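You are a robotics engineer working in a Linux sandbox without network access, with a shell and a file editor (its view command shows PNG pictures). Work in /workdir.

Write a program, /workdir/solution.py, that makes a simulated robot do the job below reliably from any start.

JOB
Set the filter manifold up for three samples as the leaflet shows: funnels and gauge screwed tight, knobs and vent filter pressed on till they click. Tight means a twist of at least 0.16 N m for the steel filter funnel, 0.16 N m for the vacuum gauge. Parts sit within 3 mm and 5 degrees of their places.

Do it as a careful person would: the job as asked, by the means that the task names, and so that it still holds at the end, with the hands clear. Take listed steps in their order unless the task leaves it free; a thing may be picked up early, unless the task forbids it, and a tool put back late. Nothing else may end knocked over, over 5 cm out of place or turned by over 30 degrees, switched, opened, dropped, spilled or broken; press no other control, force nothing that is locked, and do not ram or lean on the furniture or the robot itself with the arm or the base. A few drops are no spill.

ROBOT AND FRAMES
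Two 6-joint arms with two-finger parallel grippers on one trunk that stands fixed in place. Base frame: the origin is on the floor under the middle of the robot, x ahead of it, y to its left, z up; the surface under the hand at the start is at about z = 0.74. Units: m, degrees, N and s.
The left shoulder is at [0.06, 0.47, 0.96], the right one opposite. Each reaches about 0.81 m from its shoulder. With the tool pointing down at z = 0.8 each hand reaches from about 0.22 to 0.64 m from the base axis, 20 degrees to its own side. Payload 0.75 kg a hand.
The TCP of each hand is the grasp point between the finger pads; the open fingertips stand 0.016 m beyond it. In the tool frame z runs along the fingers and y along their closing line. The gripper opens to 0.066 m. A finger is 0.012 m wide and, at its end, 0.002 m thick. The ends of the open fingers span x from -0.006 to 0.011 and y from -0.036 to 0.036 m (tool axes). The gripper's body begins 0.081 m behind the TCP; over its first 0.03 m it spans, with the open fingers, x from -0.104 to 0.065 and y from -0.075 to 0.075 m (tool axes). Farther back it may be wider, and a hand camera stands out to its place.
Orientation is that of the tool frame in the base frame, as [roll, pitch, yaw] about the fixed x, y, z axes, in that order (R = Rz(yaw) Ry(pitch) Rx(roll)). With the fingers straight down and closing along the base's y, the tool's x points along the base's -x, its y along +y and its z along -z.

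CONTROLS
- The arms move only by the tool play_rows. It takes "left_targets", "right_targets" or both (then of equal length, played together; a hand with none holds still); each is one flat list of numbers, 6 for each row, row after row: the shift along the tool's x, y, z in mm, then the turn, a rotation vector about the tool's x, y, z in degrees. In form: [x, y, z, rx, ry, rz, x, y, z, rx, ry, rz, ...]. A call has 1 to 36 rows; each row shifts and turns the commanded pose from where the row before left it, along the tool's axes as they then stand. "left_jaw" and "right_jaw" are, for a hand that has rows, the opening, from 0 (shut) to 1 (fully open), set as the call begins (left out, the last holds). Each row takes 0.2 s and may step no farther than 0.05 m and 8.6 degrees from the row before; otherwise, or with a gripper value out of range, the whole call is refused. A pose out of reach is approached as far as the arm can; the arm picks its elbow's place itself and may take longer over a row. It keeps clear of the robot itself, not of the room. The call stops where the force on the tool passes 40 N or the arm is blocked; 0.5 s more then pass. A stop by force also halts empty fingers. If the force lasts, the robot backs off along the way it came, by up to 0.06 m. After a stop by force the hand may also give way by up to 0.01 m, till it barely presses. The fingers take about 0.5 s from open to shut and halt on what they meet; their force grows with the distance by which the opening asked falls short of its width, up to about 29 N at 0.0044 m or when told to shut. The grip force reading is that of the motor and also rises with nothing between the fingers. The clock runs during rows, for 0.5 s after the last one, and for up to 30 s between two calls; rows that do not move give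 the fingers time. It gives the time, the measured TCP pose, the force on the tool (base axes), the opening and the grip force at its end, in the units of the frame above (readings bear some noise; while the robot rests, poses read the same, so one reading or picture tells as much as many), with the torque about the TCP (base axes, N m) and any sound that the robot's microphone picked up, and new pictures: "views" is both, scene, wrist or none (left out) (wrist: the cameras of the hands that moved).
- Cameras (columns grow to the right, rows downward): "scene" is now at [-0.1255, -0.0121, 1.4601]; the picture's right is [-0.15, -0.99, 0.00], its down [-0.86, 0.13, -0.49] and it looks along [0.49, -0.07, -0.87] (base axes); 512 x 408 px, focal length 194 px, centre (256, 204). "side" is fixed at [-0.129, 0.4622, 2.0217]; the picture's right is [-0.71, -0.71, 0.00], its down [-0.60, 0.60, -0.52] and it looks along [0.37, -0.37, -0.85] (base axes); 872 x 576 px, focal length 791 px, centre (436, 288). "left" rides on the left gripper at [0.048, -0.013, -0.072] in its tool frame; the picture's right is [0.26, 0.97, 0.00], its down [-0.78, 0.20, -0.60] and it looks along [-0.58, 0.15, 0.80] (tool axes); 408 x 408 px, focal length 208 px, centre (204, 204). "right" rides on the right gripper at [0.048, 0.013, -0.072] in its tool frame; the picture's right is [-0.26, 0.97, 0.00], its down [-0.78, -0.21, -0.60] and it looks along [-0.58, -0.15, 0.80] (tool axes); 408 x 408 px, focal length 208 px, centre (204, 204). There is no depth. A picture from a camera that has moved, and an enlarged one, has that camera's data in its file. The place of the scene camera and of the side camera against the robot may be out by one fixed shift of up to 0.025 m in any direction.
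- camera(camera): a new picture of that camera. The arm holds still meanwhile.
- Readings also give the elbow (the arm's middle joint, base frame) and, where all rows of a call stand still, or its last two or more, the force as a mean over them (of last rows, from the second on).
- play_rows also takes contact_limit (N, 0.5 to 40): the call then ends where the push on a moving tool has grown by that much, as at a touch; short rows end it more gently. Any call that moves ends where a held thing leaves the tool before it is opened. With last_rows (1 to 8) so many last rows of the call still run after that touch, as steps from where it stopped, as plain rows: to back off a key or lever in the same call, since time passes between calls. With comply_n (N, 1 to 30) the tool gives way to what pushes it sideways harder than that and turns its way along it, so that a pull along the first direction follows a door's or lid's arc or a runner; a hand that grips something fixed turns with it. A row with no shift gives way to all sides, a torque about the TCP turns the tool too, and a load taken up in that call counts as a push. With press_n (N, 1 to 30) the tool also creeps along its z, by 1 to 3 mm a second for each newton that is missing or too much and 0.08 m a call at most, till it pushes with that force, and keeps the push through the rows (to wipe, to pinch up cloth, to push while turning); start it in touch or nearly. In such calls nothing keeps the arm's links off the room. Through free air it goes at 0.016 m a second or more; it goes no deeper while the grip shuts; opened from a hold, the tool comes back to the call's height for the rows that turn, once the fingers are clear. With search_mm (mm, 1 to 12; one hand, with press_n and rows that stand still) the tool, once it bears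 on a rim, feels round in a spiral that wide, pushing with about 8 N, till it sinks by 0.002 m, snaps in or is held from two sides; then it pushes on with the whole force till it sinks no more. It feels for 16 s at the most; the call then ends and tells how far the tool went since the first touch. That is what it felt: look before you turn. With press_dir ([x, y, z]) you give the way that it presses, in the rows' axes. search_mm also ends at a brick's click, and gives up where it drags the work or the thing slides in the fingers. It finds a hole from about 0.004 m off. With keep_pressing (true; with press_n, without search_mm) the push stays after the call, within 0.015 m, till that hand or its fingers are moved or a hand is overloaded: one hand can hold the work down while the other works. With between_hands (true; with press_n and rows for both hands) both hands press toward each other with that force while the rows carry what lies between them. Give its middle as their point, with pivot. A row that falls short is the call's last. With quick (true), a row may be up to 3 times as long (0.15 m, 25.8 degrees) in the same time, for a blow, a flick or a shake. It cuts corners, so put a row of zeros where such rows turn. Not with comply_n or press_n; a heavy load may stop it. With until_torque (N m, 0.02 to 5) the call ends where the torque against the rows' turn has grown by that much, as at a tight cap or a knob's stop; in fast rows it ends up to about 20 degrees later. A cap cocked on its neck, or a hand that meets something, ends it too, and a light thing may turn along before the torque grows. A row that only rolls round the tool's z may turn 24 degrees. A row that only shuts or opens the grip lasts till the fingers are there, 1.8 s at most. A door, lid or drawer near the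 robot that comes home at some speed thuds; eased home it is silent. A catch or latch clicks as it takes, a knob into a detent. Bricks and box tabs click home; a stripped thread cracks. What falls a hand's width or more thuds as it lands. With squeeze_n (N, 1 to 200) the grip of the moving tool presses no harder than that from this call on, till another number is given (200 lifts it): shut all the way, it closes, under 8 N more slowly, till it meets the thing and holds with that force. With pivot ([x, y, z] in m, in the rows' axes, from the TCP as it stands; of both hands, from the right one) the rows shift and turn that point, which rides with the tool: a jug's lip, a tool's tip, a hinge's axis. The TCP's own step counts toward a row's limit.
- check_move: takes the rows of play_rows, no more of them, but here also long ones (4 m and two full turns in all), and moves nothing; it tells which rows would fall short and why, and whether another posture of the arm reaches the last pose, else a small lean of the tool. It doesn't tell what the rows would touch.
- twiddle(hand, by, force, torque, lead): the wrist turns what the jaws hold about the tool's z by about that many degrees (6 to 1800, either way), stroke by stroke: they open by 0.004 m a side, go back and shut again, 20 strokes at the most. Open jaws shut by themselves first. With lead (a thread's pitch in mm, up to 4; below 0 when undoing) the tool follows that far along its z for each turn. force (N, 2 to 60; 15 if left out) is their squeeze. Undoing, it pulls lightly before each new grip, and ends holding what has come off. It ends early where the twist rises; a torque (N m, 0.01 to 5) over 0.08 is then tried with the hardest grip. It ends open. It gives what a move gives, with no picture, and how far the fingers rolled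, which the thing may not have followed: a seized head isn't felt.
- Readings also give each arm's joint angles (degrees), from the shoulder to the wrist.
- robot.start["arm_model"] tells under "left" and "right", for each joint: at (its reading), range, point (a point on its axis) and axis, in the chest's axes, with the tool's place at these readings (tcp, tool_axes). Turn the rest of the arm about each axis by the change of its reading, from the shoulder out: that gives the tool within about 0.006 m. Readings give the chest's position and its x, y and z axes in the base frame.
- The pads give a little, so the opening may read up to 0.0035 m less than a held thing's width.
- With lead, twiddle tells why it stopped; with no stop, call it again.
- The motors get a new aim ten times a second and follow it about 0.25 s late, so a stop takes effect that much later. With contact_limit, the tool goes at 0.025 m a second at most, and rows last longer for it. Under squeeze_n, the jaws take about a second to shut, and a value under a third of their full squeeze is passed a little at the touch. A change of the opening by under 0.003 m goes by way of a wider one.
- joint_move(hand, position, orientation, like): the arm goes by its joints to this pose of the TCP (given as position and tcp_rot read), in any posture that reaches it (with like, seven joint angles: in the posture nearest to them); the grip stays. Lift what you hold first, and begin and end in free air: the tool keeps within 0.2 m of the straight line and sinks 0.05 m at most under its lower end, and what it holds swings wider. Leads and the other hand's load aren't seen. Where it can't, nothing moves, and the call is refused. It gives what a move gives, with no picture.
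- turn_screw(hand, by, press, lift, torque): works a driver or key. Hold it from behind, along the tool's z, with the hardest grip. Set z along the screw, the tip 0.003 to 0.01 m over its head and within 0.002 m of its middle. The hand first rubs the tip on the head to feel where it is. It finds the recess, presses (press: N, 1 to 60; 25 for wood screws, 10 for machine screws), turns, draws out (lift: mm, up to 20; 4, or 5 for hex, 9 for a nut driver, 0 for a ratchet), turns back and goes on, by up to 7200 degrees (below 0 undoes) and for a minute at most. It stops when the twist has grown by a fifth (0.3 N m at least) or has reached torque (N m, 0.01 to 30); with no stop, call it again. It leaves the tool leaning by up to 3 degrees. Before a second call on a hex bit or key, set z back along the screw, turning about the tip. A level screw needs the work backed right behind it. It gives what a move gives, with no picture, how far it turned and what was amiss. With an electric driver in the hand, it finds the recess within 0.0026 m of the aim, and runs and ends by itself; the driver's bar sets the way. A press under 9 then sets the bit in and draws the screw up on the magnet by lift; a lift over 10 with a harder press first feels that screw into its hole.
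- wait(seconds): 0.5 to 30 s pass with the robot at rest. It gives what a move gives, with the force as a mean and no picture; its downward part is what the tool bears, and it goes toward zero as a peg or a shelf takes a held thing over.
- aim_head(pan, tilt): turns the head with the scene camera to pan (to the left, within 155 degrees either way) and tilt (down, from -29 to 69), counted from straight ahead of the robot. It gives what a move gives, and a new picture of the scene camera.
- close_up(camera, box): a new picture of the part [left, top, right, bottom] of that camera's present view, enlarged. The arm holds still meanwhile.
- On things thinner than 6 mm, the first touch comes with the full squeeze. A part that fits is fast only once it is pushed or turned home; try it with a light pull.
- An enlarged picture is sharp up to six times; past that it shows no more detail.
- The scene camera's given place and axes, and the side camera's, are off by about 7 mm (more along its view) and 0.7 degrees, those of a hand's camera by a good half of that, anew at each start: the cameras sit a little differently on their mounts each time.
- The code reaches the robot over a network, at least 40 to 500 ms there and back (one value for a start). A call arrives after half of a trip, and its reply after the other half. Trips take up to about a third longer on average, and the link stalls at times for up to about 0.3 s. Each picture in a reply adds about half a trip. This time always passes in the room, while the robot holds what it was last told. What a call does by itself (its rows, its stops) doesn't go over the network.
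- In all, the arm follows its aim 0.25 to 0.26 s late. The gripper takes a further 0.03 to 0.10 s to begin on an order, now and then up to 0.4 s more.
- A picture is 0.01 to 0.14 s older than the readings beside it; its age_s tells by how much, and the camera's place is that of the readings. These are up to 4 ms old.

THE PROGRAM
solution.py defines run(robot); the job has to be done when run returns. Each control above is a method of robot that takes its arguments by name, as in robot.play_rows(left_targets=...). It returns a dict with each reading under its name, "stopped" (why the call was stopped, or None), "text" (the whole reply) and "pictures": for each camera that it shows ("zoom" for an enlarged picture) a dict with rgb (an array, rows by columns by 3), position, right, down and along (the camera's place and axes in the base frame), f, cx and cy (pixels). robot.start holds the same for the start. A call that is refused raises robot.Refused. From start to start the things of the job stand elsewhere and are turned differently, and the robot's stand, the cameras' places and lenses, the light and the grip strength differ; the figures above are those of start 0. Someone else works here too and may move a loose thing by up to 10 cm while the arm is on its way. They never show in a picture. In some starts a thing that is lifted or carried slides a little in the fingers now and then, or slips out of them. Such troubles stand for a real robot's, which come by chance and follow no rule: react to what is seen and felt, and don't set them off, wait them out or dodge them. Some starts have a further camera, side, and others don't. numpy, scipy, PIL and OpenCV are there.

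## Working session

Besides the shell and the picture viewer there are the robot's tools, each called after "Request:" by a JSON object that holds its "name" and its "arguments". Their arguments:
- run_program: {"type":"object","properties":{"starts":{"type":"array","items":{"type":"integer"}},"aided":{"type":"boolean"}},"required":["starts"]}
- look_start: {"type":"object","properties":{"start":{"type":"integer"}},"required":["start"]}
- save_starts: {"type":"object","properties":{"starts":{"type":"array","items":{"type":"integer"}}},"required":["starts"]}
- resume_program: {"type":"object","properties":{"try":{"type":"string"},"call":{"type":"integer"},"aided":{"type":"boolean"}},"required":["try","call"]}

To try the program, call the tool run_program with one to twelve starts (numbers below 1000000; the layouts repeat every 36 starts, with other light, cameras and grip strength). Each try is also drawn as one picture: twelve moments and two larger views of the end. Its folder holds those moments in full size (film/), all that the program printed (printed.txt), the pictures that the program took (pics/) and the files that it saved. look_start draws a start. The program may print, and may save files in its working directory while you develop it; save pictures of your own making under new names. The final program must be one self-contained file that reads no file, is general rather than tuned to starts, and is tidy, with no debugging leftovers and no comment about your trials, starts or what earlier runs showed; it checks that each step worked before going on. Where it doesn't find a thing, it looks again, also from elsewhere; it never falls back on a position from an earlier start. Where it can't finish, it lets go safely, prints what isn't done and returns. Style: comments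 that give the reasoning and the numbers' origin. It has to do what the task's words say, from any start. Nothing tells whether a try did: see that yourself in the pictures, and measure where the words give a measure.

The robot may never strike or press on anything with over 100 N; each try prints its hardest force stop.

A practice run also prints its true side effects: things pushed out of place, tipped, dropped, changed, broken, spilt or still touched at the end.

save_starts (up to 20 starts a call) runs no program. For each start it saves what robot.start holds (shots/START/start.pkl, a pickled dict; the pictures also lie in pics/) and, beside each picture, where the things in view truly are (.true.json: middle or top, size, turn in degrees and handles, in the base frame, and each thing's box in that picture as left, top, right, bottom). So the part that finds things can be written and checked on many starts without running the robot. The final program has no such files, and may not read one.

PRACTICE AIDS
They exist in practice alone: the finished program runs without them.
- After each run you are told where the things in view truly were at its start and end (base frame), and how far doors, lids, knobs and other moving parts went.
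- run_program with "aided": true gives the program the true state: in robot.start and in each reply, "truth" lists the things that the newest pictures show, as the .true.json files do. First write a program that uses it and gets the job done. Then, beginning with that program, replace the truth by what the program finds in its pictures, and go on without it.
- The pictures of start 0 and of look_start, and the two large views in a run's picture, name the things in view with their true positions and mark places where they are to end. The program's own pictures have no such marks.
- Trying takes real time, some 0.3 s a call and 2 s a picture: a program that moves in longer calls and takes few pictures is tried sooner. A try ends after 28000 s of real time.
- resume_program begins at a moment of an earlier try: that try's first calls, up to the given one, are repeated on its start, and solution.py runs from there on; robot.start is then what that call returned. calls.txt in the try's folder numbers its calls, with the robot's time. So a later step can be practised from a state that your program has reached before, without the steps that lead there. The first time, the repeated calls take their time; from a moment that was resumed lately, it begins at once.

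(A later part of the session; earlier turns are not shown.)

```bash
cd /workdir; cat src/00_head.py src/30_vision.py src/40_things.py; cat dev/t92.py
```

```text
"""Sets the filter manifold up for three samples, in the order of its leaflet.

The parts fit with about a millimetre to spare, while the hands truly lie several
millimetres and degrees from where they are read. So all fine work goes by sight:

* The scene camera finds the manifold and the loose parts, by colour and outline.
* Before each grip and each seat, models of the part, the load and the manifold are
  fitted to the edges in the hand camera's picture. The fits also teach each arm
  how its readings err.
* Knobs and vent filter are pressed till they click, gauge and funnels are turned
  till the twist rises, and each part is looked at on its seat before the next.
* If a part has been moved, has slipped or sits badly, the table is searched anew,
  what has fallen over is stood up, and the step is done again.

Lengths are in metres and angles in degrees, unless marked as mm. Poses are 4 x 4
matrices.
"""

from collections import Counter, namedtuple
from contextlib import suppress
from functools import cached_property
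from itertools import islice, product

import cv2
import numpy as np
from numpy.linalg import norm
from scipy.linalg import block_diag
from scipy.spatial import ConvexHull
from scipy.spatial.distance import cdist
from scipy.spatial.transform import Rotation


class Trouble(Exception):
    """A step did not work; it may be tried again."""


# --------------------------------------------------------------------------
# Fitting shapes to the edges in a picture
# --------------------------------------------------------------------------

# Bounds on red less green and on blue less green, both over the brightness, and
# on the brightness: wide enough for shade, glare and a colour cast.
COLOURS = {
    "yellow": ((-0.12, -1, 70), (0.3, -0.13, 255)),
    "red": ((0.3, -0.2, 60), (1, 0.15, 255)),
    "green": ((-1, -1, 40), (-0.2, -0.1, 255)),
    "white": ((-0.1, -0.12, 150), (0.1, 0.1, 255)),
    "grey": ((-0.1, -0.1, 80), (0.15, 0.09, 235)),
    "black": ((-0.2, -0.12, 0), (0.15, 0.18, 105)),
    "steel": ((-0.3, -0.12, 85), (0.1, 0.19, 255)),
    "blue": ((-0.3, 0.17, 45), (-0.02, 0.5, 255)),
    "mauve": ((-0.03, 0.12, 60), (0.05, 0.3, 170)),
}


class View:
    """A picture with its pinhole model and its colour gradients."""

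    def __init__(self, picture):
        self.rgb = np.asarray(picture["rgb"])
        self.f = picture["f"]
        # Pixel centres lie half a pixel inside the corner that cx, cy count from.
        self.centre = np.array([picture["cx"], picture["cy"]]) - 0.5
        self.size = np.array(self.rgb.shape[1::-1])
        axes = np.c_[picture["right"], picture["down"], picture["along"]]
        self.told = pose(picture["position"], Rotation.from_matrix(axes).as_matrix())
        # The square root gives edges in the shade as much say as those in the glare.
        tone = cv2.GaussianBlur(np.sqrt(self.rgb.astype(np.float32) + 10), (0, 0), 0.8)
        self.gx = cv2.Scharr(tone, cv2.CV_32F, 1, 0) / 32
        self.gy = cv2.Scharr(tone, cv2.CV_32F, 0, 1) / 32
        self.power = (self.gx ** 2 + self.gy ** 2).sum(2)
        # Most pixels are on no edge, so the median gradient is the grain.
        self.faint = max(0.2, 2.5 * float(np.sqrt(np.median(self.power))))

    @cached_property
    def colours(self):
        """For each colour, a picture that is 1 where it shows and 0 elsewhere."""
        r, g, b = cv2.split(cv2.GaussianBlur(self.rgb.astype(np.float32), (0, 0), 0.7))
        bright = np.maximum(r, np.maximum(g, b)).clip(0, 255)
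        shade = np.dstack([(r - g) / (bright + 20), (b - g) / (bright + 20), bright])
        found = {name: cv2.inRange(shade, *bounds) / np.float32(255) for name, bounds in COLOURS.items()}
        # Glare may bleach a knob's top. A dark spot in the yellow is the bore in its underside.
        patch = np.ones((11, 11))
        yellow = np.where(g > 248, cv2.dilate(found["yellow"], patch, iterations=2), found["yellow"])
        found["yellow"] = yellow * (bright > 0.85 * cv2.morphologyEx(bright, cv2.MORPH_CLOSE, patch))
        # The blue table turns mauve where it mirrors the lamp.
        found["table"] = np.maximum(found["blue"], found["mauve"])
        return found | {"not green": 1 - found["green"]}

    def pale_outlines(self, least):
        """The outlines of the pale things that cover at least so many pixels, with their print wiped out."""
        pale = cv2.morphologyEx(np.uint8(self.rgb.min(2) > 150), cv2.MORPH_CLOSE, np.ones((7, 7)))
        contours, _ = cv2.findContours(pale, cv2.RETR_EXTERNAL, cv2.CHAIN_APPROX_NONE)
        return [contour for contour in contours if cv2.contourArea(contour) > least]

    def project(self, points):
        return points[..., :2] / np.maximum(points[..., 2:], 1e-3) * self.f + self.centre

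    def ray(self, pixel):
        return np.r_[(np.asarray(pixel) - self.centre) / self.f, 1]

    def shows(self, pixels, border=2):
        return np.all((pixels > border) & (pixels < self.size - 1 - border), axis=-1)

    def trace(self, T, points, ways):
        """Pixels of edge points at the pose T, and the edges' normals there."""
        at = self.project(apply(T, points))
        way = unit(self.project(apply(T, points + ways * 1e-4)) - at)
        return at, np.c_[-way[:, 1], way[:, 0]]

    def edge_offsets(self, at, normals, reach):
        """How far along each normal the likeliest edge lies; nan for none."""
        steps = np.arange(-reach - 1, reach + 1.01, 0.5)
        grid = at[:, None] + normals[:, None] * steps[:, None]
        gx, gy = sample(self.gx, grid), sample(self.gy, grid)
        nx, ny = normals[:, 0, None, None], normals[:, 1, None, None]
        across = norm(gx * nx + gy * ny, axis=2)
        along = norm(gy * nx - gx * ny, axis=2)[:, 2:-2]
        mid = across[:, 2:-2]
        peak = ((mid >= across[:, 1:-3]) & (mid > across[:, 3:-1])
                & (mid > self.faint) & (along < 0.6 * mid))
        worth = peak * mid / (mid + 2 * self.faint) * np.exp(-(steps[2:-2] / reach) ** 2)
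        i, k = np.arange(len(at)), worth.argmax(1) + 2
        a, b, c = across[i, k - 2], across[i, k], across[i, k + 2]
        fine = np.clip(0.5 * (c - a) / np.maximum(2 * b - a - c, 1e-6), -0.5, 0.5)
        return np.where(peak.any(1), steps[k] + fine, np.nan)

    @cached_property
    def field(self):
        """Edge directions as doubled angles, so that dark-to-light and
        light-to-dark count alike: polished steel shows both."""
        scale = 1 / (self.power + (2 * self.faint) ** 2)
        field = np.dstack([(self.gx ** 2 - self.gy ** 2).sum(2) * scale,
                           2 * (self.gx * self.gy).sum(2) * scale])
        # Less its surroundings: the broad sheen along a tube is no edge.
        return cv2.GaussianBlur(field, (0, 0), 1.2) - 0.8 * cv2.GaussianBlur(field, (0, 0), 5)

    def shift_scores(self, at, normals, reach):
        """How well the points lie on like edges, for each shift within reach."""
        pad = cv2.split(cv2.copyMakeBorder(self.field, *[reach] * 4, cv2.BORDER_CONSTANT))
        n = 2 * reach + 1
        score = np.zeros((n, n), np.float32)
        inside = self.shows(at)
        for (u, v), (x, y) in zip(np.rint(at[inside]).astype(int), normals[inside].tolist()):
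            score += pad[0][v:v + n, u:u + n] * (x * x - y * y)
            score += pad[1][v:v + n, u:u + n] * (2 * x * y)
        return score / len(at)


def sample(image, pixels):
    return cv2.remap(image, pixels.astype(np.float32), None, cv2.INTER_LINEAR,
                     borderMode=cv2.BORDER_REPLICATE)


def peaks(score, apart, count):
    """The highest local maxima, as ((column, row), value)."""
    rows, cols = np.nonzero(score == cv2.dilate(score, np.ones((2 * apart + 1,) * 2, np.uint8)))
    order = np.argsort(-score[rows, cols])[:count]
    return [(np.array([cols[i], rows[i]]), float(score[rows[i], cols[i]])) for i in order]


# T: the things' frame in the camera's; cov: its covariance in the things'
# frame; share: the part of their visible edges that was found; count: how many
# edge points that is; surprise: deviations between the guess and the fit.
Fit = namedtuple("Fit", "T cov share count surprise")


def outline(view, things, T, screens=(), pixels=3.0):
    """Edge points of the things that the view should show, pixels apart.
    screens are other things, posed in the camera's frame, that may be in the way."""
    eye = inv(T)[:3, 3]
    near = min(norm(apply(P, body.frame[:3, 3]) - eye) if isinstance(body, Turned)
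               else norm(apply(P, body.corners[0]) - eye)
               for shape, P in things for body in shape)
    points, ways = visible_edges(things, eye, max(0.5 * MM, pixels * near / view.f))
    ahead = apply(T, points)
    keep = (ahead[:, 2] > 0.015) & view.shows(view.project(ahead))
    keep[keep] = ~hidden_by(screens, np.zeros(3), ahead[keep], 1.2 * MM)
    return points[keep], ways[keep]


def refine(view, points, ways, T, guess, cov, reaches):
    """Gauss-Newton on the distances to the nearest edges, held by the guess."""
    hold = np.linalg.inv(cov)
    # Neighbouring points err alike, so that a whole outline is worth about 40
    # independent readings of 0.35 px.
    worth = min(1.0, 40 / len(points)) / 0.35 ** 2
    for reach in reaches:
        at, normals = view.trace(T, points, ways)
        miss = view.edge_offsets(at, normals, reach)
        found = np.isfinite(miss)
        miss, p, n = miss[found], points[found], normals[found]
        c = apply(T, p)
        push = np.c_[n, -(n * c[:, :2]).sum(1) / c[:, 2]] * (view.f / c[:, 2:]) @ T[:3, :3]
        J = np.c_[push, np.cross(p, push)]
        off = to_step(inv(guess) @ T)
        step = np.zeros(6)
        for _ in range(4):
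            w = worth / (1 + ((miss - J @ step) / (0.4 * reach)) ** 2) ** 2
            info = hold + J.T @ (J * w[:, None])
            step = np.linalg.solve(info, J.T @ (w * miss) - hold @ off)
        T = T @ to_pose(step)
    count = int((abs(miss - J @ step) < 0.8).sum())
    off = to_step(inv(guess) @ T)
    return Fit(T, np.linalg.inv(info), count / len(points), count, np.sqrt(off @ hold @ off))


def fit(view, things, guess, cov, screens=(), tries=0):
    """The pose near the guess at which the things' edges lie on the picture's.
    With tries, so many poses drawn from the covariance are slid over the picture
    first, and the best of them compete."""
    nothing = Fit(guess, cov, 0.0, 0, 0.0)
    points, ways = outline(view, things, guess, screens, 5.0)
    if len(points) < 8:
        return nothing
    starts = [guess]
    if tries:
        middle = points.mean(0)
        at = view.project(apply(guess, middle))
        J = np.array([view.project(apply(guess @ to_pose(e * 1e-5), middle)) - at
                      for e in np.eye(6)]).T / 1e-5
        scatter = J @ cov @ J.T
        reach = int(np.clip(3 * np.sqrt(scatter.diagonal().max()), 6, 60))
        # A shift in the picture is made by the step that the covariance finds cheapest.
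        gain = cov @ J.T @ np.linalg.inv(scatter)
        draws = np.random.default_rng(0).standard_normal((tries, 6)) @ np.linalg.cholesky(cov).T
        draws[0] = 0

        def slide(step):
            score = view.shift_scores(*view.trace(guess @ to_pose(step), points, ways), reach)
            return [(value, step + gain @ (spot - reach)) for spot, value in peaks(score, 4, 2)]

        slid = sorted((s for step in draws - draws @ (gain @ J).T for s in slide(step)), key=lambda s: -s[0])
        # From close by an outline changes as it shifts, so the very best is slid once more.
        steps = [step for _, step in slid[:2 + tries // 6]] + [step for _, step in slide(slid[0][1])]
        starts += [guess @ to_pose(step) for step in steps]
    rough = [refine(view, points, ways, T, guess, cov, (6, 5, 4, 3, 2.5)) for T in starts]
    best = max(rough, key=lambda r: r.share - 0.002 * r.surprise ** 2)
    points, ways = outline(view, things, best.T, screens)
    if len(points) < 8:
        return nothing
    return refine(view, points, ways, best.T, guess, cov, (4, 3, 2.5, 2, 2))


# --------------------------------------------------------------------------
# The things of the job. Sizes (mm) are measured on their outlines in close-ups.
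# --------------------------------------------------------------------------

# From the robot's description; the shoulder is the left one, and the reach leaves the elbow a little bent.
TABLE = 0.74
SHOULDER = np.array([0.06, 0.47, 0.96])
REACH = 0.78
FULLY_OPEN = 0.066


class Kind:
    """A kind of part, with its origin in the middle of its underside.

    tip: how high the fingertips stand when they hold it; width: the grip there.
    band: the height at which the fingers hold it when they come from the side.
    paint: rings (radius, height, colour) by which it is told from the others.
    sure: the score from which a sighting of it standing leaves no doubt.
    falls: the tilts at which it may lie once it has fallen; a flat part leans on a neighbour.
    fixing: "laid", "pressed" or "screwed"; turns: the length of its thread.
    """

    def __init__(self, name, profile, circles=(), *, tip, width, band, paint,
                 sure=0.38, falls=(15, 30, 50), fixing="laid", turns=0):
        self.name, self.tip, self.width, self.band = name, tip * MM, width * MM, band * MM
        self.paint, self.sure, self.falls, self.fixing, self.turns = paint, sure, falls, fixing, turns
        self.shape = [Turned(profile, circles)]
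        self.radius, self.height = np.max(profile, 0) * MM
        self.middle, self.extent = Z * self.height / 2, np.hypot(self.radius, self.height / 2)

    def resting(self, place, tilt, heading):
        """Its pose with its middle over a place on the table and its top tilted to that heading."""
        R = turn(Z, heading) @ turn(Y, tilt)
        lowest = (self.shape[0].profile @ R[2, ::2]).min()
        return pose((*(place - R @ self.middle)[:2], TABLE - lowest), R)


# From afar a knob on its side looks much like one that stands, hence its high bar.
KNOB = Kind("valve knob", [(11.3, 0), (11.7, 17.5)], [(4, 0)],
            tip=3, width=24, band=9, paint=[(2, 18, "yellow"), (8, 18, "yellow")],
            sure=0.8, falls=(90, 180), fixing="pressed")
GAUGE = Kind("vacuum gauge", [(7, 0), (7, 14), (21.8, 14), (21.8, 29.6), (19.2, 31.2)],
             tip=7, width=44, band=21, paint=[(8, 31.2, "white"), (16, 31.2, "white"), (21.8, 25, "black")],
             falls=(52, 90, 180), fixing="screwed", turns=3)
VENT = Kind("vent filter", [(7.6, 0), (7.6, 12), (16, 12), (16, 20), (3.6, 20), (3.6, 28)],
            tip=7, width=32, band=16, paint=[(7, 20, "white"), (13, 20, "white")],
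            falls=(57, 90, 147), fixing="pressed")
SUPPORT = Kind("filter support", [(22, 0), (22, 9), (18, 9), (18, 12), (16.75, 13)],
               tip=1.5, width=44, band=5, paint=[(5, 13, "grey"), (14, 13, "grey"), (20.3, 10, "not green")])
HOLDER = Kind("membrane holder", [(22, 0), (22, 11)], [(18.6, 11)],
              tip=2.5, width=44, band=6, paint=[(20.3, 11, "green"), (9, 11, "white")])
RING = Kind("seal ring", [(17.5, 0), (17.5, 3.9), (22, 3.9), (22, 11)], [(13.7, 11)],
            tip=5, width=44, band=8, paint=[(16, 11, "red"), (20, 11, "red")])
FUNNEL = Kind("funnel", [(28.5, 0), (28.5, 17.3), (28.3, 38.2), (22.4, 43.7), (28, 79), (28, 92)],
              [(25.1, 92)], tip=68, width=56, band=28, paint=[(16, 92, "black"), (28.5, 8, "black")],
              falls=(90,), fixing="screwed", turns=2)
LID = Kind("funnel lid", [(22, 0), (22, 5), (28, 5), (28, 8.3), (7.35, 10.4), (8.3, 24.5), (7.1, 26)],
           tip=13, width=16, band=19, paint=[(4, 26, "black"), (17, 9.5, "steel")])

# The manifold's origin is on the table under its middle station; its valves
# point to -x and its hose nipple to -y.
STATIONS = (95, 0, -95)
DISC_TOP, VALVE_X, VALVE_TOP, PORT_Y, PORT_TOP = 66, -56, 40, 163, 58


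def manifold_shape():
    """A tube with a disc and a valve at each station, and a port and a foot at each end."""
    shape = [Turned([(15, -187), (15, 187)], at=(0, 0, 30), axis=Y, ends=False)]
    for y in STATIONS:
        disc = [(23.7, -15.5), (23.7, 0), (7, 0)]
        shape += [Turned(disc + [(7, 4.1), (6, 5.1)], disc + [(3.8, 5.1)], (0, y, DISC_TOP), ends=False),
                  Turned([(11, -24), (11, 0), (4, 0), (4, 8.6)], at=(VALVE_X, y, VALVE_TOP)),
                  Turned([(5.6, VALVE_X), (5.6, 0)], at=(0, y, 31.5), axis=X, ends=False)]
    foot = [(-68, 4), (-68, 15.4), (-22, 51.5), (22, 51.5), (68, 15.4), (68, 4)]
    lines = [(k + i, k + (i + 1) % 6) for k in (0, 6) for i in range(6)] + [(i, i + 6) for i in range(6)]
    for side, radius, height in ((1, 3.1, 9), (-1, 4, 7)):
        port = [(10, -27.5), (10, 0), (radius, 0), (radius, height)]
        shape += [Turned(port, at=(0, side * PORT_Y, PORT_TOP)),
                  Block([(x, side * y, z) for y in (187, 202.4) for x, z in foot], lines)]
    return shape


MANIFOLD = manifold_shape()


def fingers(opening):
    """The two wedge-shaped fingers in the tool frame, each with its wider root."""
    wedge = [(9.14, 0, 16.25), (-0.91, 0, 16), (8.86, 2.17, 16.25), (-25.96, 6.8, -55),
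             (20.46, 25.52, -40), (20.09, 5.36, -40), (-25.96, 20, -55)]
    root = [(x, y, z) for y in (6.5, 28) for x, z in ((20, -40), (27, -48), (27, -56), (-26, -56))]
    out = Y * (opening / MM / 2 + 0.23)
    return [Block((corners + out) * (1, side, 1), lines) for side in (1, -1)
            for corners, lines in ((wedge, [(0, 1), (1, 3), (2, 4), (0, 5)]), (root, []))]


from t52 import *
cases=(('031_start92',830,855),('023_start47',509,537),('031_start91',571,596),('031_start90',139,165))
for d,a,n in cases[:int(sys.argv[1])]:
    ff=Bench.find_fallen;Bench.find_fallen=lambda b:None;job,m=resurvey(d,a,n);b=job.bench;Bench.find_fallen=ff
    up=[(s.kind.shape,s.pose) for s in b.best() if s.score>s.kind.sure];t=time.time()
    print(d,'standing unsure',[(short(s.kind),float(round(s.score,2))) for s in b.best() if s.score<=s.kind.sure])
    for kind in (LID,FUNNEL,SUPPORT,GAUGE)[:int(sys.argv[2])]:
        S=[(s,i) for i,(v,c,k) in enumerate(b.looks) if i in(3,4,5,10,11) for s in fallen(v,c,[kind],k+up,b.edge-.025)]
        S.sort(key=lambda s:-s[0].score);out=[]
        for s,i in S:
            m=apply(s.pose,kind.middle)[:2]
            if s.score>.2 and all(norm(m-o)>.02 for o,_ in out): out.append((m,'%.2f@%d,%d/v%d'%(s.score,*(m*1e3),i)))
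        print('  ',short(kind),' '.join(o for _,o in out[:4]),'%.0fs'%(time.time()-t),flush=True)
```

```bash
cd /workdir; cat src/60_bench.py src/65_plan.py
```

```text
# --------------------------------------------------------------------------
# What stands where
# --------------------------------------------------------------------------

class Part:
    def __init__(self, kind, T):
        self.kind, self.pose = kind, T

    @property
    def fallen(self):
        return lean(self.pose) > 10

    def posts(self):
        """A few upright cylinders that cover it: x, y, radius, top."""
        kind, shares = self.kind, (0.2, 0.5, 0.8) if self.fallen else (0.5,)
        top = bulk(kind, self.pose)[:, 2].max()
        return np.array([(*apply(self.pose, Z * share * kind.height)[:2], kind.radius, top) for share in shares])


def bulk(kind, T):
    """Points on the cylinder around a part at T."""
    return apply(T, np.vstack([circle(kind.radius, z, 10) for z in (0, kind.height / 2, kind.height)]))


# pose: in the manifold's frame; entry: how far above it the part first meets
# what takes it; thread: how far above it the part rests before it is turned.
Seat = namedtuple("Seat", "kind pose entry thread")


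def seats(kind, x, ys, z, entry, thread=0):
    return [Seat(kind, pose(np.array([x, y, z]) * MM), entry * MM, thread * MM) for y in ys]


# In the order of the leaflet's steps. The heights (mm) follow from the profiles: support,
# holder and ring nest by 4, and the funnel's nut reaches down over them onto the disc.
SEATS = (seats(KNOB, VALVE_X, STATIONS, VALVE_TOP, entry=9.5)
         + seats(GAUGE, 0, [PORT_Y], PORT_TOP, entry=10, thread=4)
         + seats(VENT, 0, [-PORT_Y], PORT_TOP, entry=8)
         + seats(SUPPORT, 0, STATIONS, DISC_TOP, entry=5.5)
         + seats(HOLDER, 0, STATIONS, DISC_TOP + 9, entry=4)
         + seats(RING, 0, STATIONS, DISC_TOP + 16, entry=4)
         + seats(FUNNEL, 0, STATIONS, DISC_TOP - 8, entry=35, thread=6)
         + seats(LID, 0, STATIONS, DISC_TOP + 78, entry=6))

WALL_TOP = TABLE + 0.27  # of the leaflet, the tallest thing on the table


class Bench:
    """The table's contents, in the base frame as the scene camera sees it."""

    def __init__(self, robot):
        self.robot = robot
        self.overview = None  # the scene camera's whole picture,
        self.camera = None  # and its corrected pose
        self.manifold = None
        self.edge = None  # the x at which the table comes into sight
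        self.walls = np.zeros((0, 2))
        self.loose, self.filled = [], []  # the parts still to fit, and the seats that are done
        self.unchecked = None  # the loose part that is on the next seat already
        self.looks, self.found = [], []  # the pictures of the latest search, and the sightings in them

    def place(self, seat):
        return self.manifold @ seat.pose

    def assembly(self):
        """The manifold and what is on it, in its own frame."""
        return [(MANIFOLD, HERE)] + [(seat.kind.shape, seat.pose) for seat in self.filled]

    def fixed_things(self):
        return [(shape, self.manifold @ T) for shape, T in self.assembly()]

    def loose_things(self, but=None):
        return [(part.kind.shape, part.pose) for part in self.loose if part is not but]

    # ---- The scene camera

    def close_up(self, corners):
        at = self.overview.project(apply(inv(self.overview.told), corners))
        box = np.r_[np.maximum(at.min(0), 0), np.minimum(at.max(0), self.overview.size)]
        return View(self.robot.close_up(camera="scene", box=box.astype(int).tolist())["pictures"]["zoom"])

    def close_ups(self):
        """Three near and three far close-ups that cover the arms' reach, at about a pixel a millimetre."""
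        return [self.close_up(list(product((x, x + 0.3), (y, y + 0.46), (TABLE, TABLE + 0.06))))
                for x in (0.15, 0.45) for y in (0.02, -0.44, -0.9)]

    def locate(self):
        """Finds the manifold and all around it. Each further look turns the head
        anew and allows the manifold to lie more askew to the table's edge."""
        for pan, tilt, askew in ((-15, 55, 12), (-25, 48, 45), (-5, 62, 180)):
            self.overview = View(self.robot.aim_head(pan=pan, tilt=tilt)["pictures"]["scene"])
            views = self.close_ups()
            if found := find_manifold(views, self.assembly(), askew):
                self.manifold, self.camera = found
                self.scan(views, self.camera)
                self.take_stock()
                self.edge, self.walls = self.find_edge(), self.find_walls(views[3:])
                return
        raise Trouble("the manifold is not in sight")

    def follow_manifold(self, views):
        """Finds the manifold anew if these close-ups no longer show it where it stood."""
        guess = inv(self.camera) @ self.manifold
        fits = [fit(view, self.assembly(), guess, sliding(3, 1), tries=6) for view in views]
        if max(fits, key=lambda f: f.count).share < 0.5:
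            if found := find_manifold(views, self.assembly(), 45):
                self.manifold = levelled(self.camera @ inv(found[1]) @ found[0], TABLE)

    def find_edge(self):
        """The nearest line across the table that is mostly blue."""
        grid = np.dstack(np.meshgrid(np.arange(0.1, 0.5, 5 * MM), np.linspace(-0.3, 0.3, 30), TABLE))
        blue = sample(self.overview.colours["table"], self.overview.project(apply(inv(self.camera), grid)))
        return grid[0, np.argmax(blue.mean(0) > 0.5), 0]

    def find_walls(self, views):
        """The outlines of the large pale things behind the manifold: leaflet, bottles, box.
        Cast onto the table, an outline encloses the ground that its thing stands on."""
        points = [np.zeros((0, 3))]
        for view in views:
            for contour in view.pale_outlines(800):
                points.append([on_table(view, self.camera, pixel) for pixel in contour[::8, 0]])
        points = np.vstack(points)
        points = points[(points[:, 0] > self.manifold[0, 3] + 0.12) & (points[:, 0] < REACH + 0.14)]
        ours = hidden_by(self.fixed_things() + self.loose_things(), self.camera[:3, 3], points, 6 * MM)
        return np.unique(points[~ours, :2].round(2), axis=0)

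    # ---- The loose parts

    def wanted(self):
        """How many parts of each kind should be on the table."""
        return Counter(seat.kind for seat in SEATS[len(self.filled) + bool(self.unchecked):])

    def scan(self, views, camera, in_front=()):
        """Adds what these pictures show standing on the table to the sightings."""
        known = [*self.fixed_things(), *in_front]
        for view in views:
            self.looks.append((view, camera, known))
            self.found += standing(view, camera, self.wanted(), known)

    def best(self):
        return best_sightings(self.found, self.wanted(), self.fixed_things())

    def take_stock(self):
        """Makes the best sightings the loose parts; tells which are not seen for sure."""
        best = self.best()
        self.loose = [Part(s.kind, s.pose) for s in best] + ([self.unchecked] if self.unchecked else [])
        return self.wanted() - Counter(s.kind for s in best if s.score > s.kind.sure)

    def find_fallen(self):
        """What stands in none of the pictures may lie in one."""
        missing = self.take_stock()
        upright = [(s.kind.shape, s.pose) for s in self.best() if s.score > s.kind.sure]
        for view, camera, known in self.looks if missing else ():
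            # The robot's own plate can hide the table's first few centimetres.
            self.found += fallen(view, camera, missing, known + upright, self.edge - 0.025)
        self.take_stock()

    def posts(self, but=()):
        """All that is in the way, as upright cylinders: x, y, radius, top."""
        # The manifold's tube, feet, ports, discs and valves (mm).
        own = [(0, y, 16, 46) for y in range(-215, 200, 20)]
        own += [(x, y, 11, min(52, 76 - 0.8 * abs(x))) for y in (-195, 195) for x in range(-60, 61, 20)]
        own += [(0, y, 11, PORT_TOP + 10) for y in (-PORT_Y, PORT_Y)]
        own += [(0, y, 24, DISC_TOP + 3) for y in STATIONS]
        own += [(VALVE_X, y, 12, VALVE_TOP + 10) for y in STATIONS]
        own = np.array(own) * MM
        own[:, [0, 1, 3]] = apply(self.manifold, own[:, [0, 1, 3]])
        parts = [Part(seat.kind, self.place(seat)) for seat in self.filled] + self.loose
        walls = np.c_[self.walls, np.tile((5 * MM, WALL_TOP), (len(self.walls), 1))]
        return np.vstack([own, *(part.posts() for part in parts if part not in but), walls])


# --------------------------------------------------------------------------
# Choosing grips and ways that touch nothing
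# --------------------------------------------------------------------------

# The plate that the arms stand on ends so far ahead of a shoulder, beyond it and below it.
PLATE = (0.12, 0.13, 0.127)
# The gap kept on the way: a centimetre of sag, and as much again for cut corners and a load that slides.
ROOM = 0.025
FINGERTIPS = np.array([(-1, 0, 16), (9, 0, 16)]) * MM
# A tool that is tilted against the part's axis reaches farther. Below zero, the
# camera is on its upper side. Only a fallen part can be gripped from the side.
TILTS = (0, 12, 22, 30, 37, 48, 60, -22, -33)
SIDE_TILTS = (75, 90, 110, 135, -70, -90, -110, -130)


def hand_points(opening):
    """Points on the hand's outside, in the tool frame, as side views of it show it."""
    points = []
    for z in np.linspace(16, -54, 8):
        back = (16 - z) / 70
        widths = np.linspace(-1 - 26 * back, 9 + 22 * back, 2 + int(3 * back))
        for x, y, side in product(widths, (6 * back, 2 + 27 * back), (1, -1)):
            points.append((x, side * (opening / MM / 2 + y), z))
    rail, camera = ((-27, 27), (-76, 76), (-95, -58)), ((40, 68), (-25, 25), (-90, -62))
    bracket, wrist = ((-105, -45), (-30, 30), (-125, -81)), ((-38, 38), (-38, 38), (-225, -125))
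    for box in (rail, camera, bracket, wrist):
        grid = np.array(list(product(*[np.linspace(a, b, 2 + (b - a) // 25) for a, b in box])))
        points += [p for p in grid if any(value in ends for value, ends in zip(p, box))]
    return np.array(points) * MM


def arm_cloud(arm, q, points):
    """These points of the tool at the joints q, followed by some on the forearm's underside."""
    tool = arm.true_pose(q)
    elbow = arm.shoulder + arm.errors[:3] + turn(Z, q[0]) @ turn(Y, q[1]) @ UPPER_ARM
    return np.vstack([apply(tool, points), np.linspace(apply(tool, -Z * HAND), elbow, 12) - Z * 0.035])


def past_plate(arm, cloud):
    """How far each point is ahead of the plate, beyond its end and above it."""
    return (cloud - arm.shoulder - arm.errors[:3]) * (1, arm.sign, 1) - np.array(PLATE) * (1, 1, -1)


def plate_gap(arm, cloud):
    return past_plate(arm, cloud).max(1).min()


def past_posts(cloud, posts):
    """How far each point is beside each of the posts near by, and how far above it."""
    low, high = cloud.min(0) - 0.08, cloud.max(0) + 0.08
    posts = posts[np.all((posts[:, :2] > low[:2]) & (posts[:, :2] < high[:2]), axis=1)]
    return cdist(cloud[:, :2], posts[:, :2]) - posts[:, 2], cloud[:, 2:] - posts[:, 3]


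def clearance(arm, q, points, posts):
    """The least gap between the things around and the forearm or these points of the tool."""
    cloud = arm_cloud(arm, q, points)
    # Only the fingers may come near the table.
    over_table = cloud[:len(points)][points[:, 2] < -0.05, 2].min() - TABLE
    return min(over_table, plate_gap(arm, cloud), np.maximum(*past_posts(cloud, posts)).min(initial=0.05))


# ---- Grips

def grip_pose(kind, tilt):
    """A part in the tool frame, gripped with the tool tilted about its closing line."""
    # Flat parts lie in the middle of the fingertips, screwed ones on the wrist's axis.
    point = np.array([0.5, 0, 2] if kind.fixing == "screwed" else [4, 0, 13]) * MM
    R = turn(Y, -tilt) @ DOWN
    height = kind.band if tilt in SIDE_TILTS else kind.tip - ((FINGERTIPS - point) @ R[2]).min()
    return inv(pose(Z * height - R @ point, R))


def depth(kind, tool, held):
    """How far the fingertips reach down past the top of the part between them."""
    return bulk(kind, tool @ held)[:, 2].max() - apply(tool, FINGERTIPS)[:, 2].min()


def open_for(kind):
    """8 mm a side clear the part and spare its neighbours."""
    return min(FULLY_OPEN, kind.width + 16 * MM)


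def tool_for(place, yaw, held):
    """The tool's pose when the part that it holds is at a place, turned by yaw about its axis."""
    return place @ pose(rotation=turn(Z, yaw)) @ inv(held)


# All parts are round, so the yaw is free, and may differ between taking and putting.
# Each term of a cost comes to about 1 where a grip begins to be awkward in that respect.
Grip = namedtuple("Grip", "cost arm tilt yaw")


def cheapest(options):
    return min(options, key=lambda option: option[0], default=None)


def alike(options, grip):
    """The options that hold a part with the same hand and tilt as this grip."""
    return [g for g in options if g.arm is grip.arm and g.tilt == grip.tilt]


def grips(arms, kind, place, posts, rise, tilts=TILTS + SIDE_TILTS):
    """All ways in which a hand can come down from so high on a part at this place."""
    points = hand_points(open_for(kind))
    # What the part stands on is not in the way.
    posts = posts[norm(posts[:, :2] - place[:2, 3], axis=1) > 5 * MM]
    found = []
    for arm, tilt, yaw in product(arms, tilts, range(-180, 180, 15)):
        tool = tool_for(place, yaw, grip_pose(kind, tilt))
        slant, above = 180 - lean(tool), raised(tool, rise)
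        # Coming straight down, the fingers pass a part only if they close within 10 degrees of level.
        if slant > max(TILTS) + 3 or abs(tool[2, 1]) > 0.18:
            continue
        if in_range(q := arm.joints(tool)) and in_range(high := arm.joints(above)):
            gap = min(clearance(arm, q, points, posts), plate_gap(arm, apply(above, points)) + 5 * MM)
            if gap > 3 * MM:
                # A nearly straight elbow leaves no reach for corrections.
                stretch = max(0, 40 - min(q[2], high[2])) / 7
                cost = 0.04 / min(gap, ROOM) + stretch + (q[5] / 150) ** 4 + (slant / 22) ** 2
                found.append(Grip(cost, arm, tilt, yaw))
    return found


def transfers(takes, puts):
    """(cost, take, put) for each hand and tilt that can do both."""
    found = []
    for grip in {(g.arm.side, g.tilt): g for g in takes}.values():
        take, put = cheapest(alike(takes, grip)), cheapest(alike(puts, grip))
        if put:
            found.append((take.cost + put.cost, take, put))
    return found


def stroke(options, grip):
    """The lowest and the highest yaw to which the hand can turn from this grip without a break."""
    yaws = {g.yaw % 360 for g in alike(options, grip)}
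    low = high = grip.yaw
    while (low - 15) % 360 in yaws and high - low < 330:
        low -= 15
    while (high + 15) % 360 in yaws and high - low < 330:
        high += 15
    return low, high


# ---- Nudges. The shut fingertips get to many a place where the open hand has no room.

# Their touch is planned as the grip of a mere point, whose width makes open_for give 0.
POINT = Kind("point", [(0, 0), (0, 1)], tip=0, width=-16, band=0, paint=[])


def rolls(part, shift):
    """Whether this shift is across the axis of a part that lies on its side."""
    axis = part.pose[:3, 2]
    return abs(axis[2]) < 0.3 and abs(axis @ unit(shift)) < 0.7


def nudge_ends(part, shift):
    """Where the fingertips begin and end the stroke that shifts a part so."""
    middle, points = apply(part.pose, Z * part.kind.band), bulk(part.kind, part.pose)
    if rolls(part, shift):
        # Its top goes twice as far as its middle. Aimed 6 mm too deep, the soft joints bear on it lightly.
        top = np.r_[middle[:2], points[:, 2].max() - 6 * MM]
        return pose(top - shift / 2), pose(top + 1.5 * shift)
    # Else they would slide over it. They push from behind, and come down with room for their flanks.
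    way = unit(shift)
    back = middle - way * (((middle - points) @ way).max() + 4 * MM)
    return pose(back - 0.7 * shift), pose(back + shift)


def touch(arms, part, shift, posts):
    """The best way to hold a hand that suits both ends of a nudge, or None."""
    # The leaflet leans back by 30 degrees, which leaves a hand at least 25 mm more room than its foot.
    posts = posts + np.outer(posts[:, 3] == WALL_TOP, (0.025, 0, 0, 0))
    start, end = nudge_ends(part, shift)
    first = grips(arms, POINT, start, posts if rolls(part, shift) else np.r_[posts, part.posts()], 0.05, TILTS)
    last = grips(arms, POINT, end, posts, ROOM, TILTS)
    return cheapest(a._replace(cost=a.cost + b.cost) for a, b in product(first, last) if a[1:] == b[1:])


def nudges(arms, part, posts):
    """The poses to which nudges of a radius each, along and across its axis, can take a part,
    nearest first; each with the touch and the shift of the first nudge on the way there."""
    radius, axis = part.kind.radius, part.pose[:3, 2]
    along = unit(axis * (1, 1, 0)) if 10 < lean(part.pose) < 170 else X
    shifts = [turn(Z, angle) @ along * radius for angle in range(0, 360, 90)]

    def room(moved):
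        return (cdist(moved.posts()[:, :2], posts[:, :2]) - posts[:, 2]).min() - radius

    # It may stay about as close to things as it is now.
    least = min(room(part) - 2 * MM, 5 * MM)
    queue = [(part, None)]
    for here, first in queue:
        for shift in shifts:
            there = Part(part.kind, pose(shift) @ here.pose)
            new = not any(np.allclose(there.pose, other.pose) for other, _ in queue)
            if new and room(there) > least and (grip := touch(arms, here, shift, posts)):
                queue.append((there, first or (grip, shift)))
                yield there.pose, *queue[-1][1]


# ---- Ways

def lifted(arm, q, height):
    """The joints on the way up or down to a height: straight, but drawn in as far
    as the reach demands and leaning away from the edge of the plate."""
    tool, path = arm.true_pose(q), []
    inward = unit((arm.shoulder - tool[:3, 3]) * (1, 1, 0))
    for z in np.linspace(tool[2, 3], height, 2 + int(abs(height - tool[2, 3]) / 0.01))[1:]:
        if z > TABLE + 0.05 and plate_gap(arm, tool[None, :3, 3]) < 0.045:
            tool[0, 3] += abs(z - tool[2, 3])
        tool[2, 3] = z
        while arm.joints(tool)[2] < min(q[2], 32) - 0.5:
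            tool[:3, 3] += inward * 0.5 * MM
        # Of the roll's two readings beyond a half turn, the one that goes on from here.
        path.append(np.clip(q + (arm.joints(tool) - q + 180) % 360 - 180, *JOINT_RANGE))
    return path


def clear_place(arm, q, points, posts, floor):
    """The lowest place straight over or under the tool's, and not under the floor, that has
    ROOM all round. Over the table it keeps 1 cm more, for a funnel to fall clear of the fingers."""
    cloud = arm_cloud(arm, q, points)
    beside, above = past_posts(cloud, posts)
    plate = past_plate(arm, cloud)
    gaps = np.r_[cloud[:, 2] - TABLE - 0.01, above[beside < ROOM], plate[plate[:, :2].max(1) < ROOM, 2]]
    x, y, z = arm.true_pose(q)[:3, 3]
    return x, y, max(z + ROOM - gaps.min(), floor)


def cheapest_track(start, goal, toll):
    """The joints from start to goal, in steps of about 2 cm, with the least sum of tolls. Each step
    may change to the next of nine lanes, in which the arm is drawn in by about 2.5 cm more."""
    far = abs(goal - start)
    tracks = {0: (0, [start])}
    for middle in np.linspace(start, goal, 5 + int(far[:3].max() / 2 + far[5] / 12))[1:]:
        before, tracks = tracks, {}
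        for lane in range(min(max(before) + 2, 9)):
            q = np.clip(middle + lane * np.array([0, -4, 6, 0, -2, 0]), *JOINT_RANGE)
            cost, track = cheapest((cost + 0.02 * (lane != last), track)
                                   for last, (cost, track) in before.items() if abs(lane - last) <= 1)
            tracks[lane] = (cost + toll(q), [*track, q])
    return tracks[0][1]


def route(arm, goal, opening, posts, edge):
    """The joints on a way to the goal that clears all. A load is carried low, round tall things
    rather than over them, and away from the table's edge: if it falls, it can be picked up again.
    An empty hand stays up at the higher end's level."""
    points = hand_points(max(opening, arm.opening))
    ends = arm.tool[2, 3] + 0.01, arm.true_pose(goal)[2, 3]
    floor = TABLE if arm.load else max(ends)
    if arm.load:
        points = np.vstack([points, bulk(arm.load.kind, arm.held)])
    # A wall that either end is close to may be passed as closely, since it is too tall to get over.
    posts, walls = posts.copy(), posts[:, 3] == WALL_TOP
    gap = min(clearance(arm, q, points, posts[walls]) for q in (arm.q, goal))
    posts[walls, 2] -= ROOM - np.clip(gap - 2 * MM, 8 * MM, ROOM)

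    def toll(q):
        """Within 8 cm of the edge, each centimetre counts like three of height."""
        x, _, z = clear_place(arm, q, points, posts, floor)
        return z + (3 * max(0, edge + 0.08 - x) if arm.load else 0)

    path = track = cheapest_track(arm.q, goal, toll)
    # Twice, because lifting draws a stretched arm in, and so over other things.
    for _ in range(2):
        places = np.array([clear_place(arm, q, points, posts, floor) for q in path])
        places[[0, -1], 2] = np.maximum(places[[0, -1], 2], ends)
        # Ramps of 3 in 2 reach each height 15 mm before it is needed.
        heights = (places[:, 2] - 1.5 * np.maximum(cdist(places[:, :2], places[:, :2]) - 0.015, 0)).max(1)
        path = [lifted(arm, q, z)[-1] for q, z in zip(track, heights)]
    return [*lifted(arm, arm.q, heights[0]), *path[1:-1], *lifted(arm, goal, heights[-1])[::-1], goal]
```

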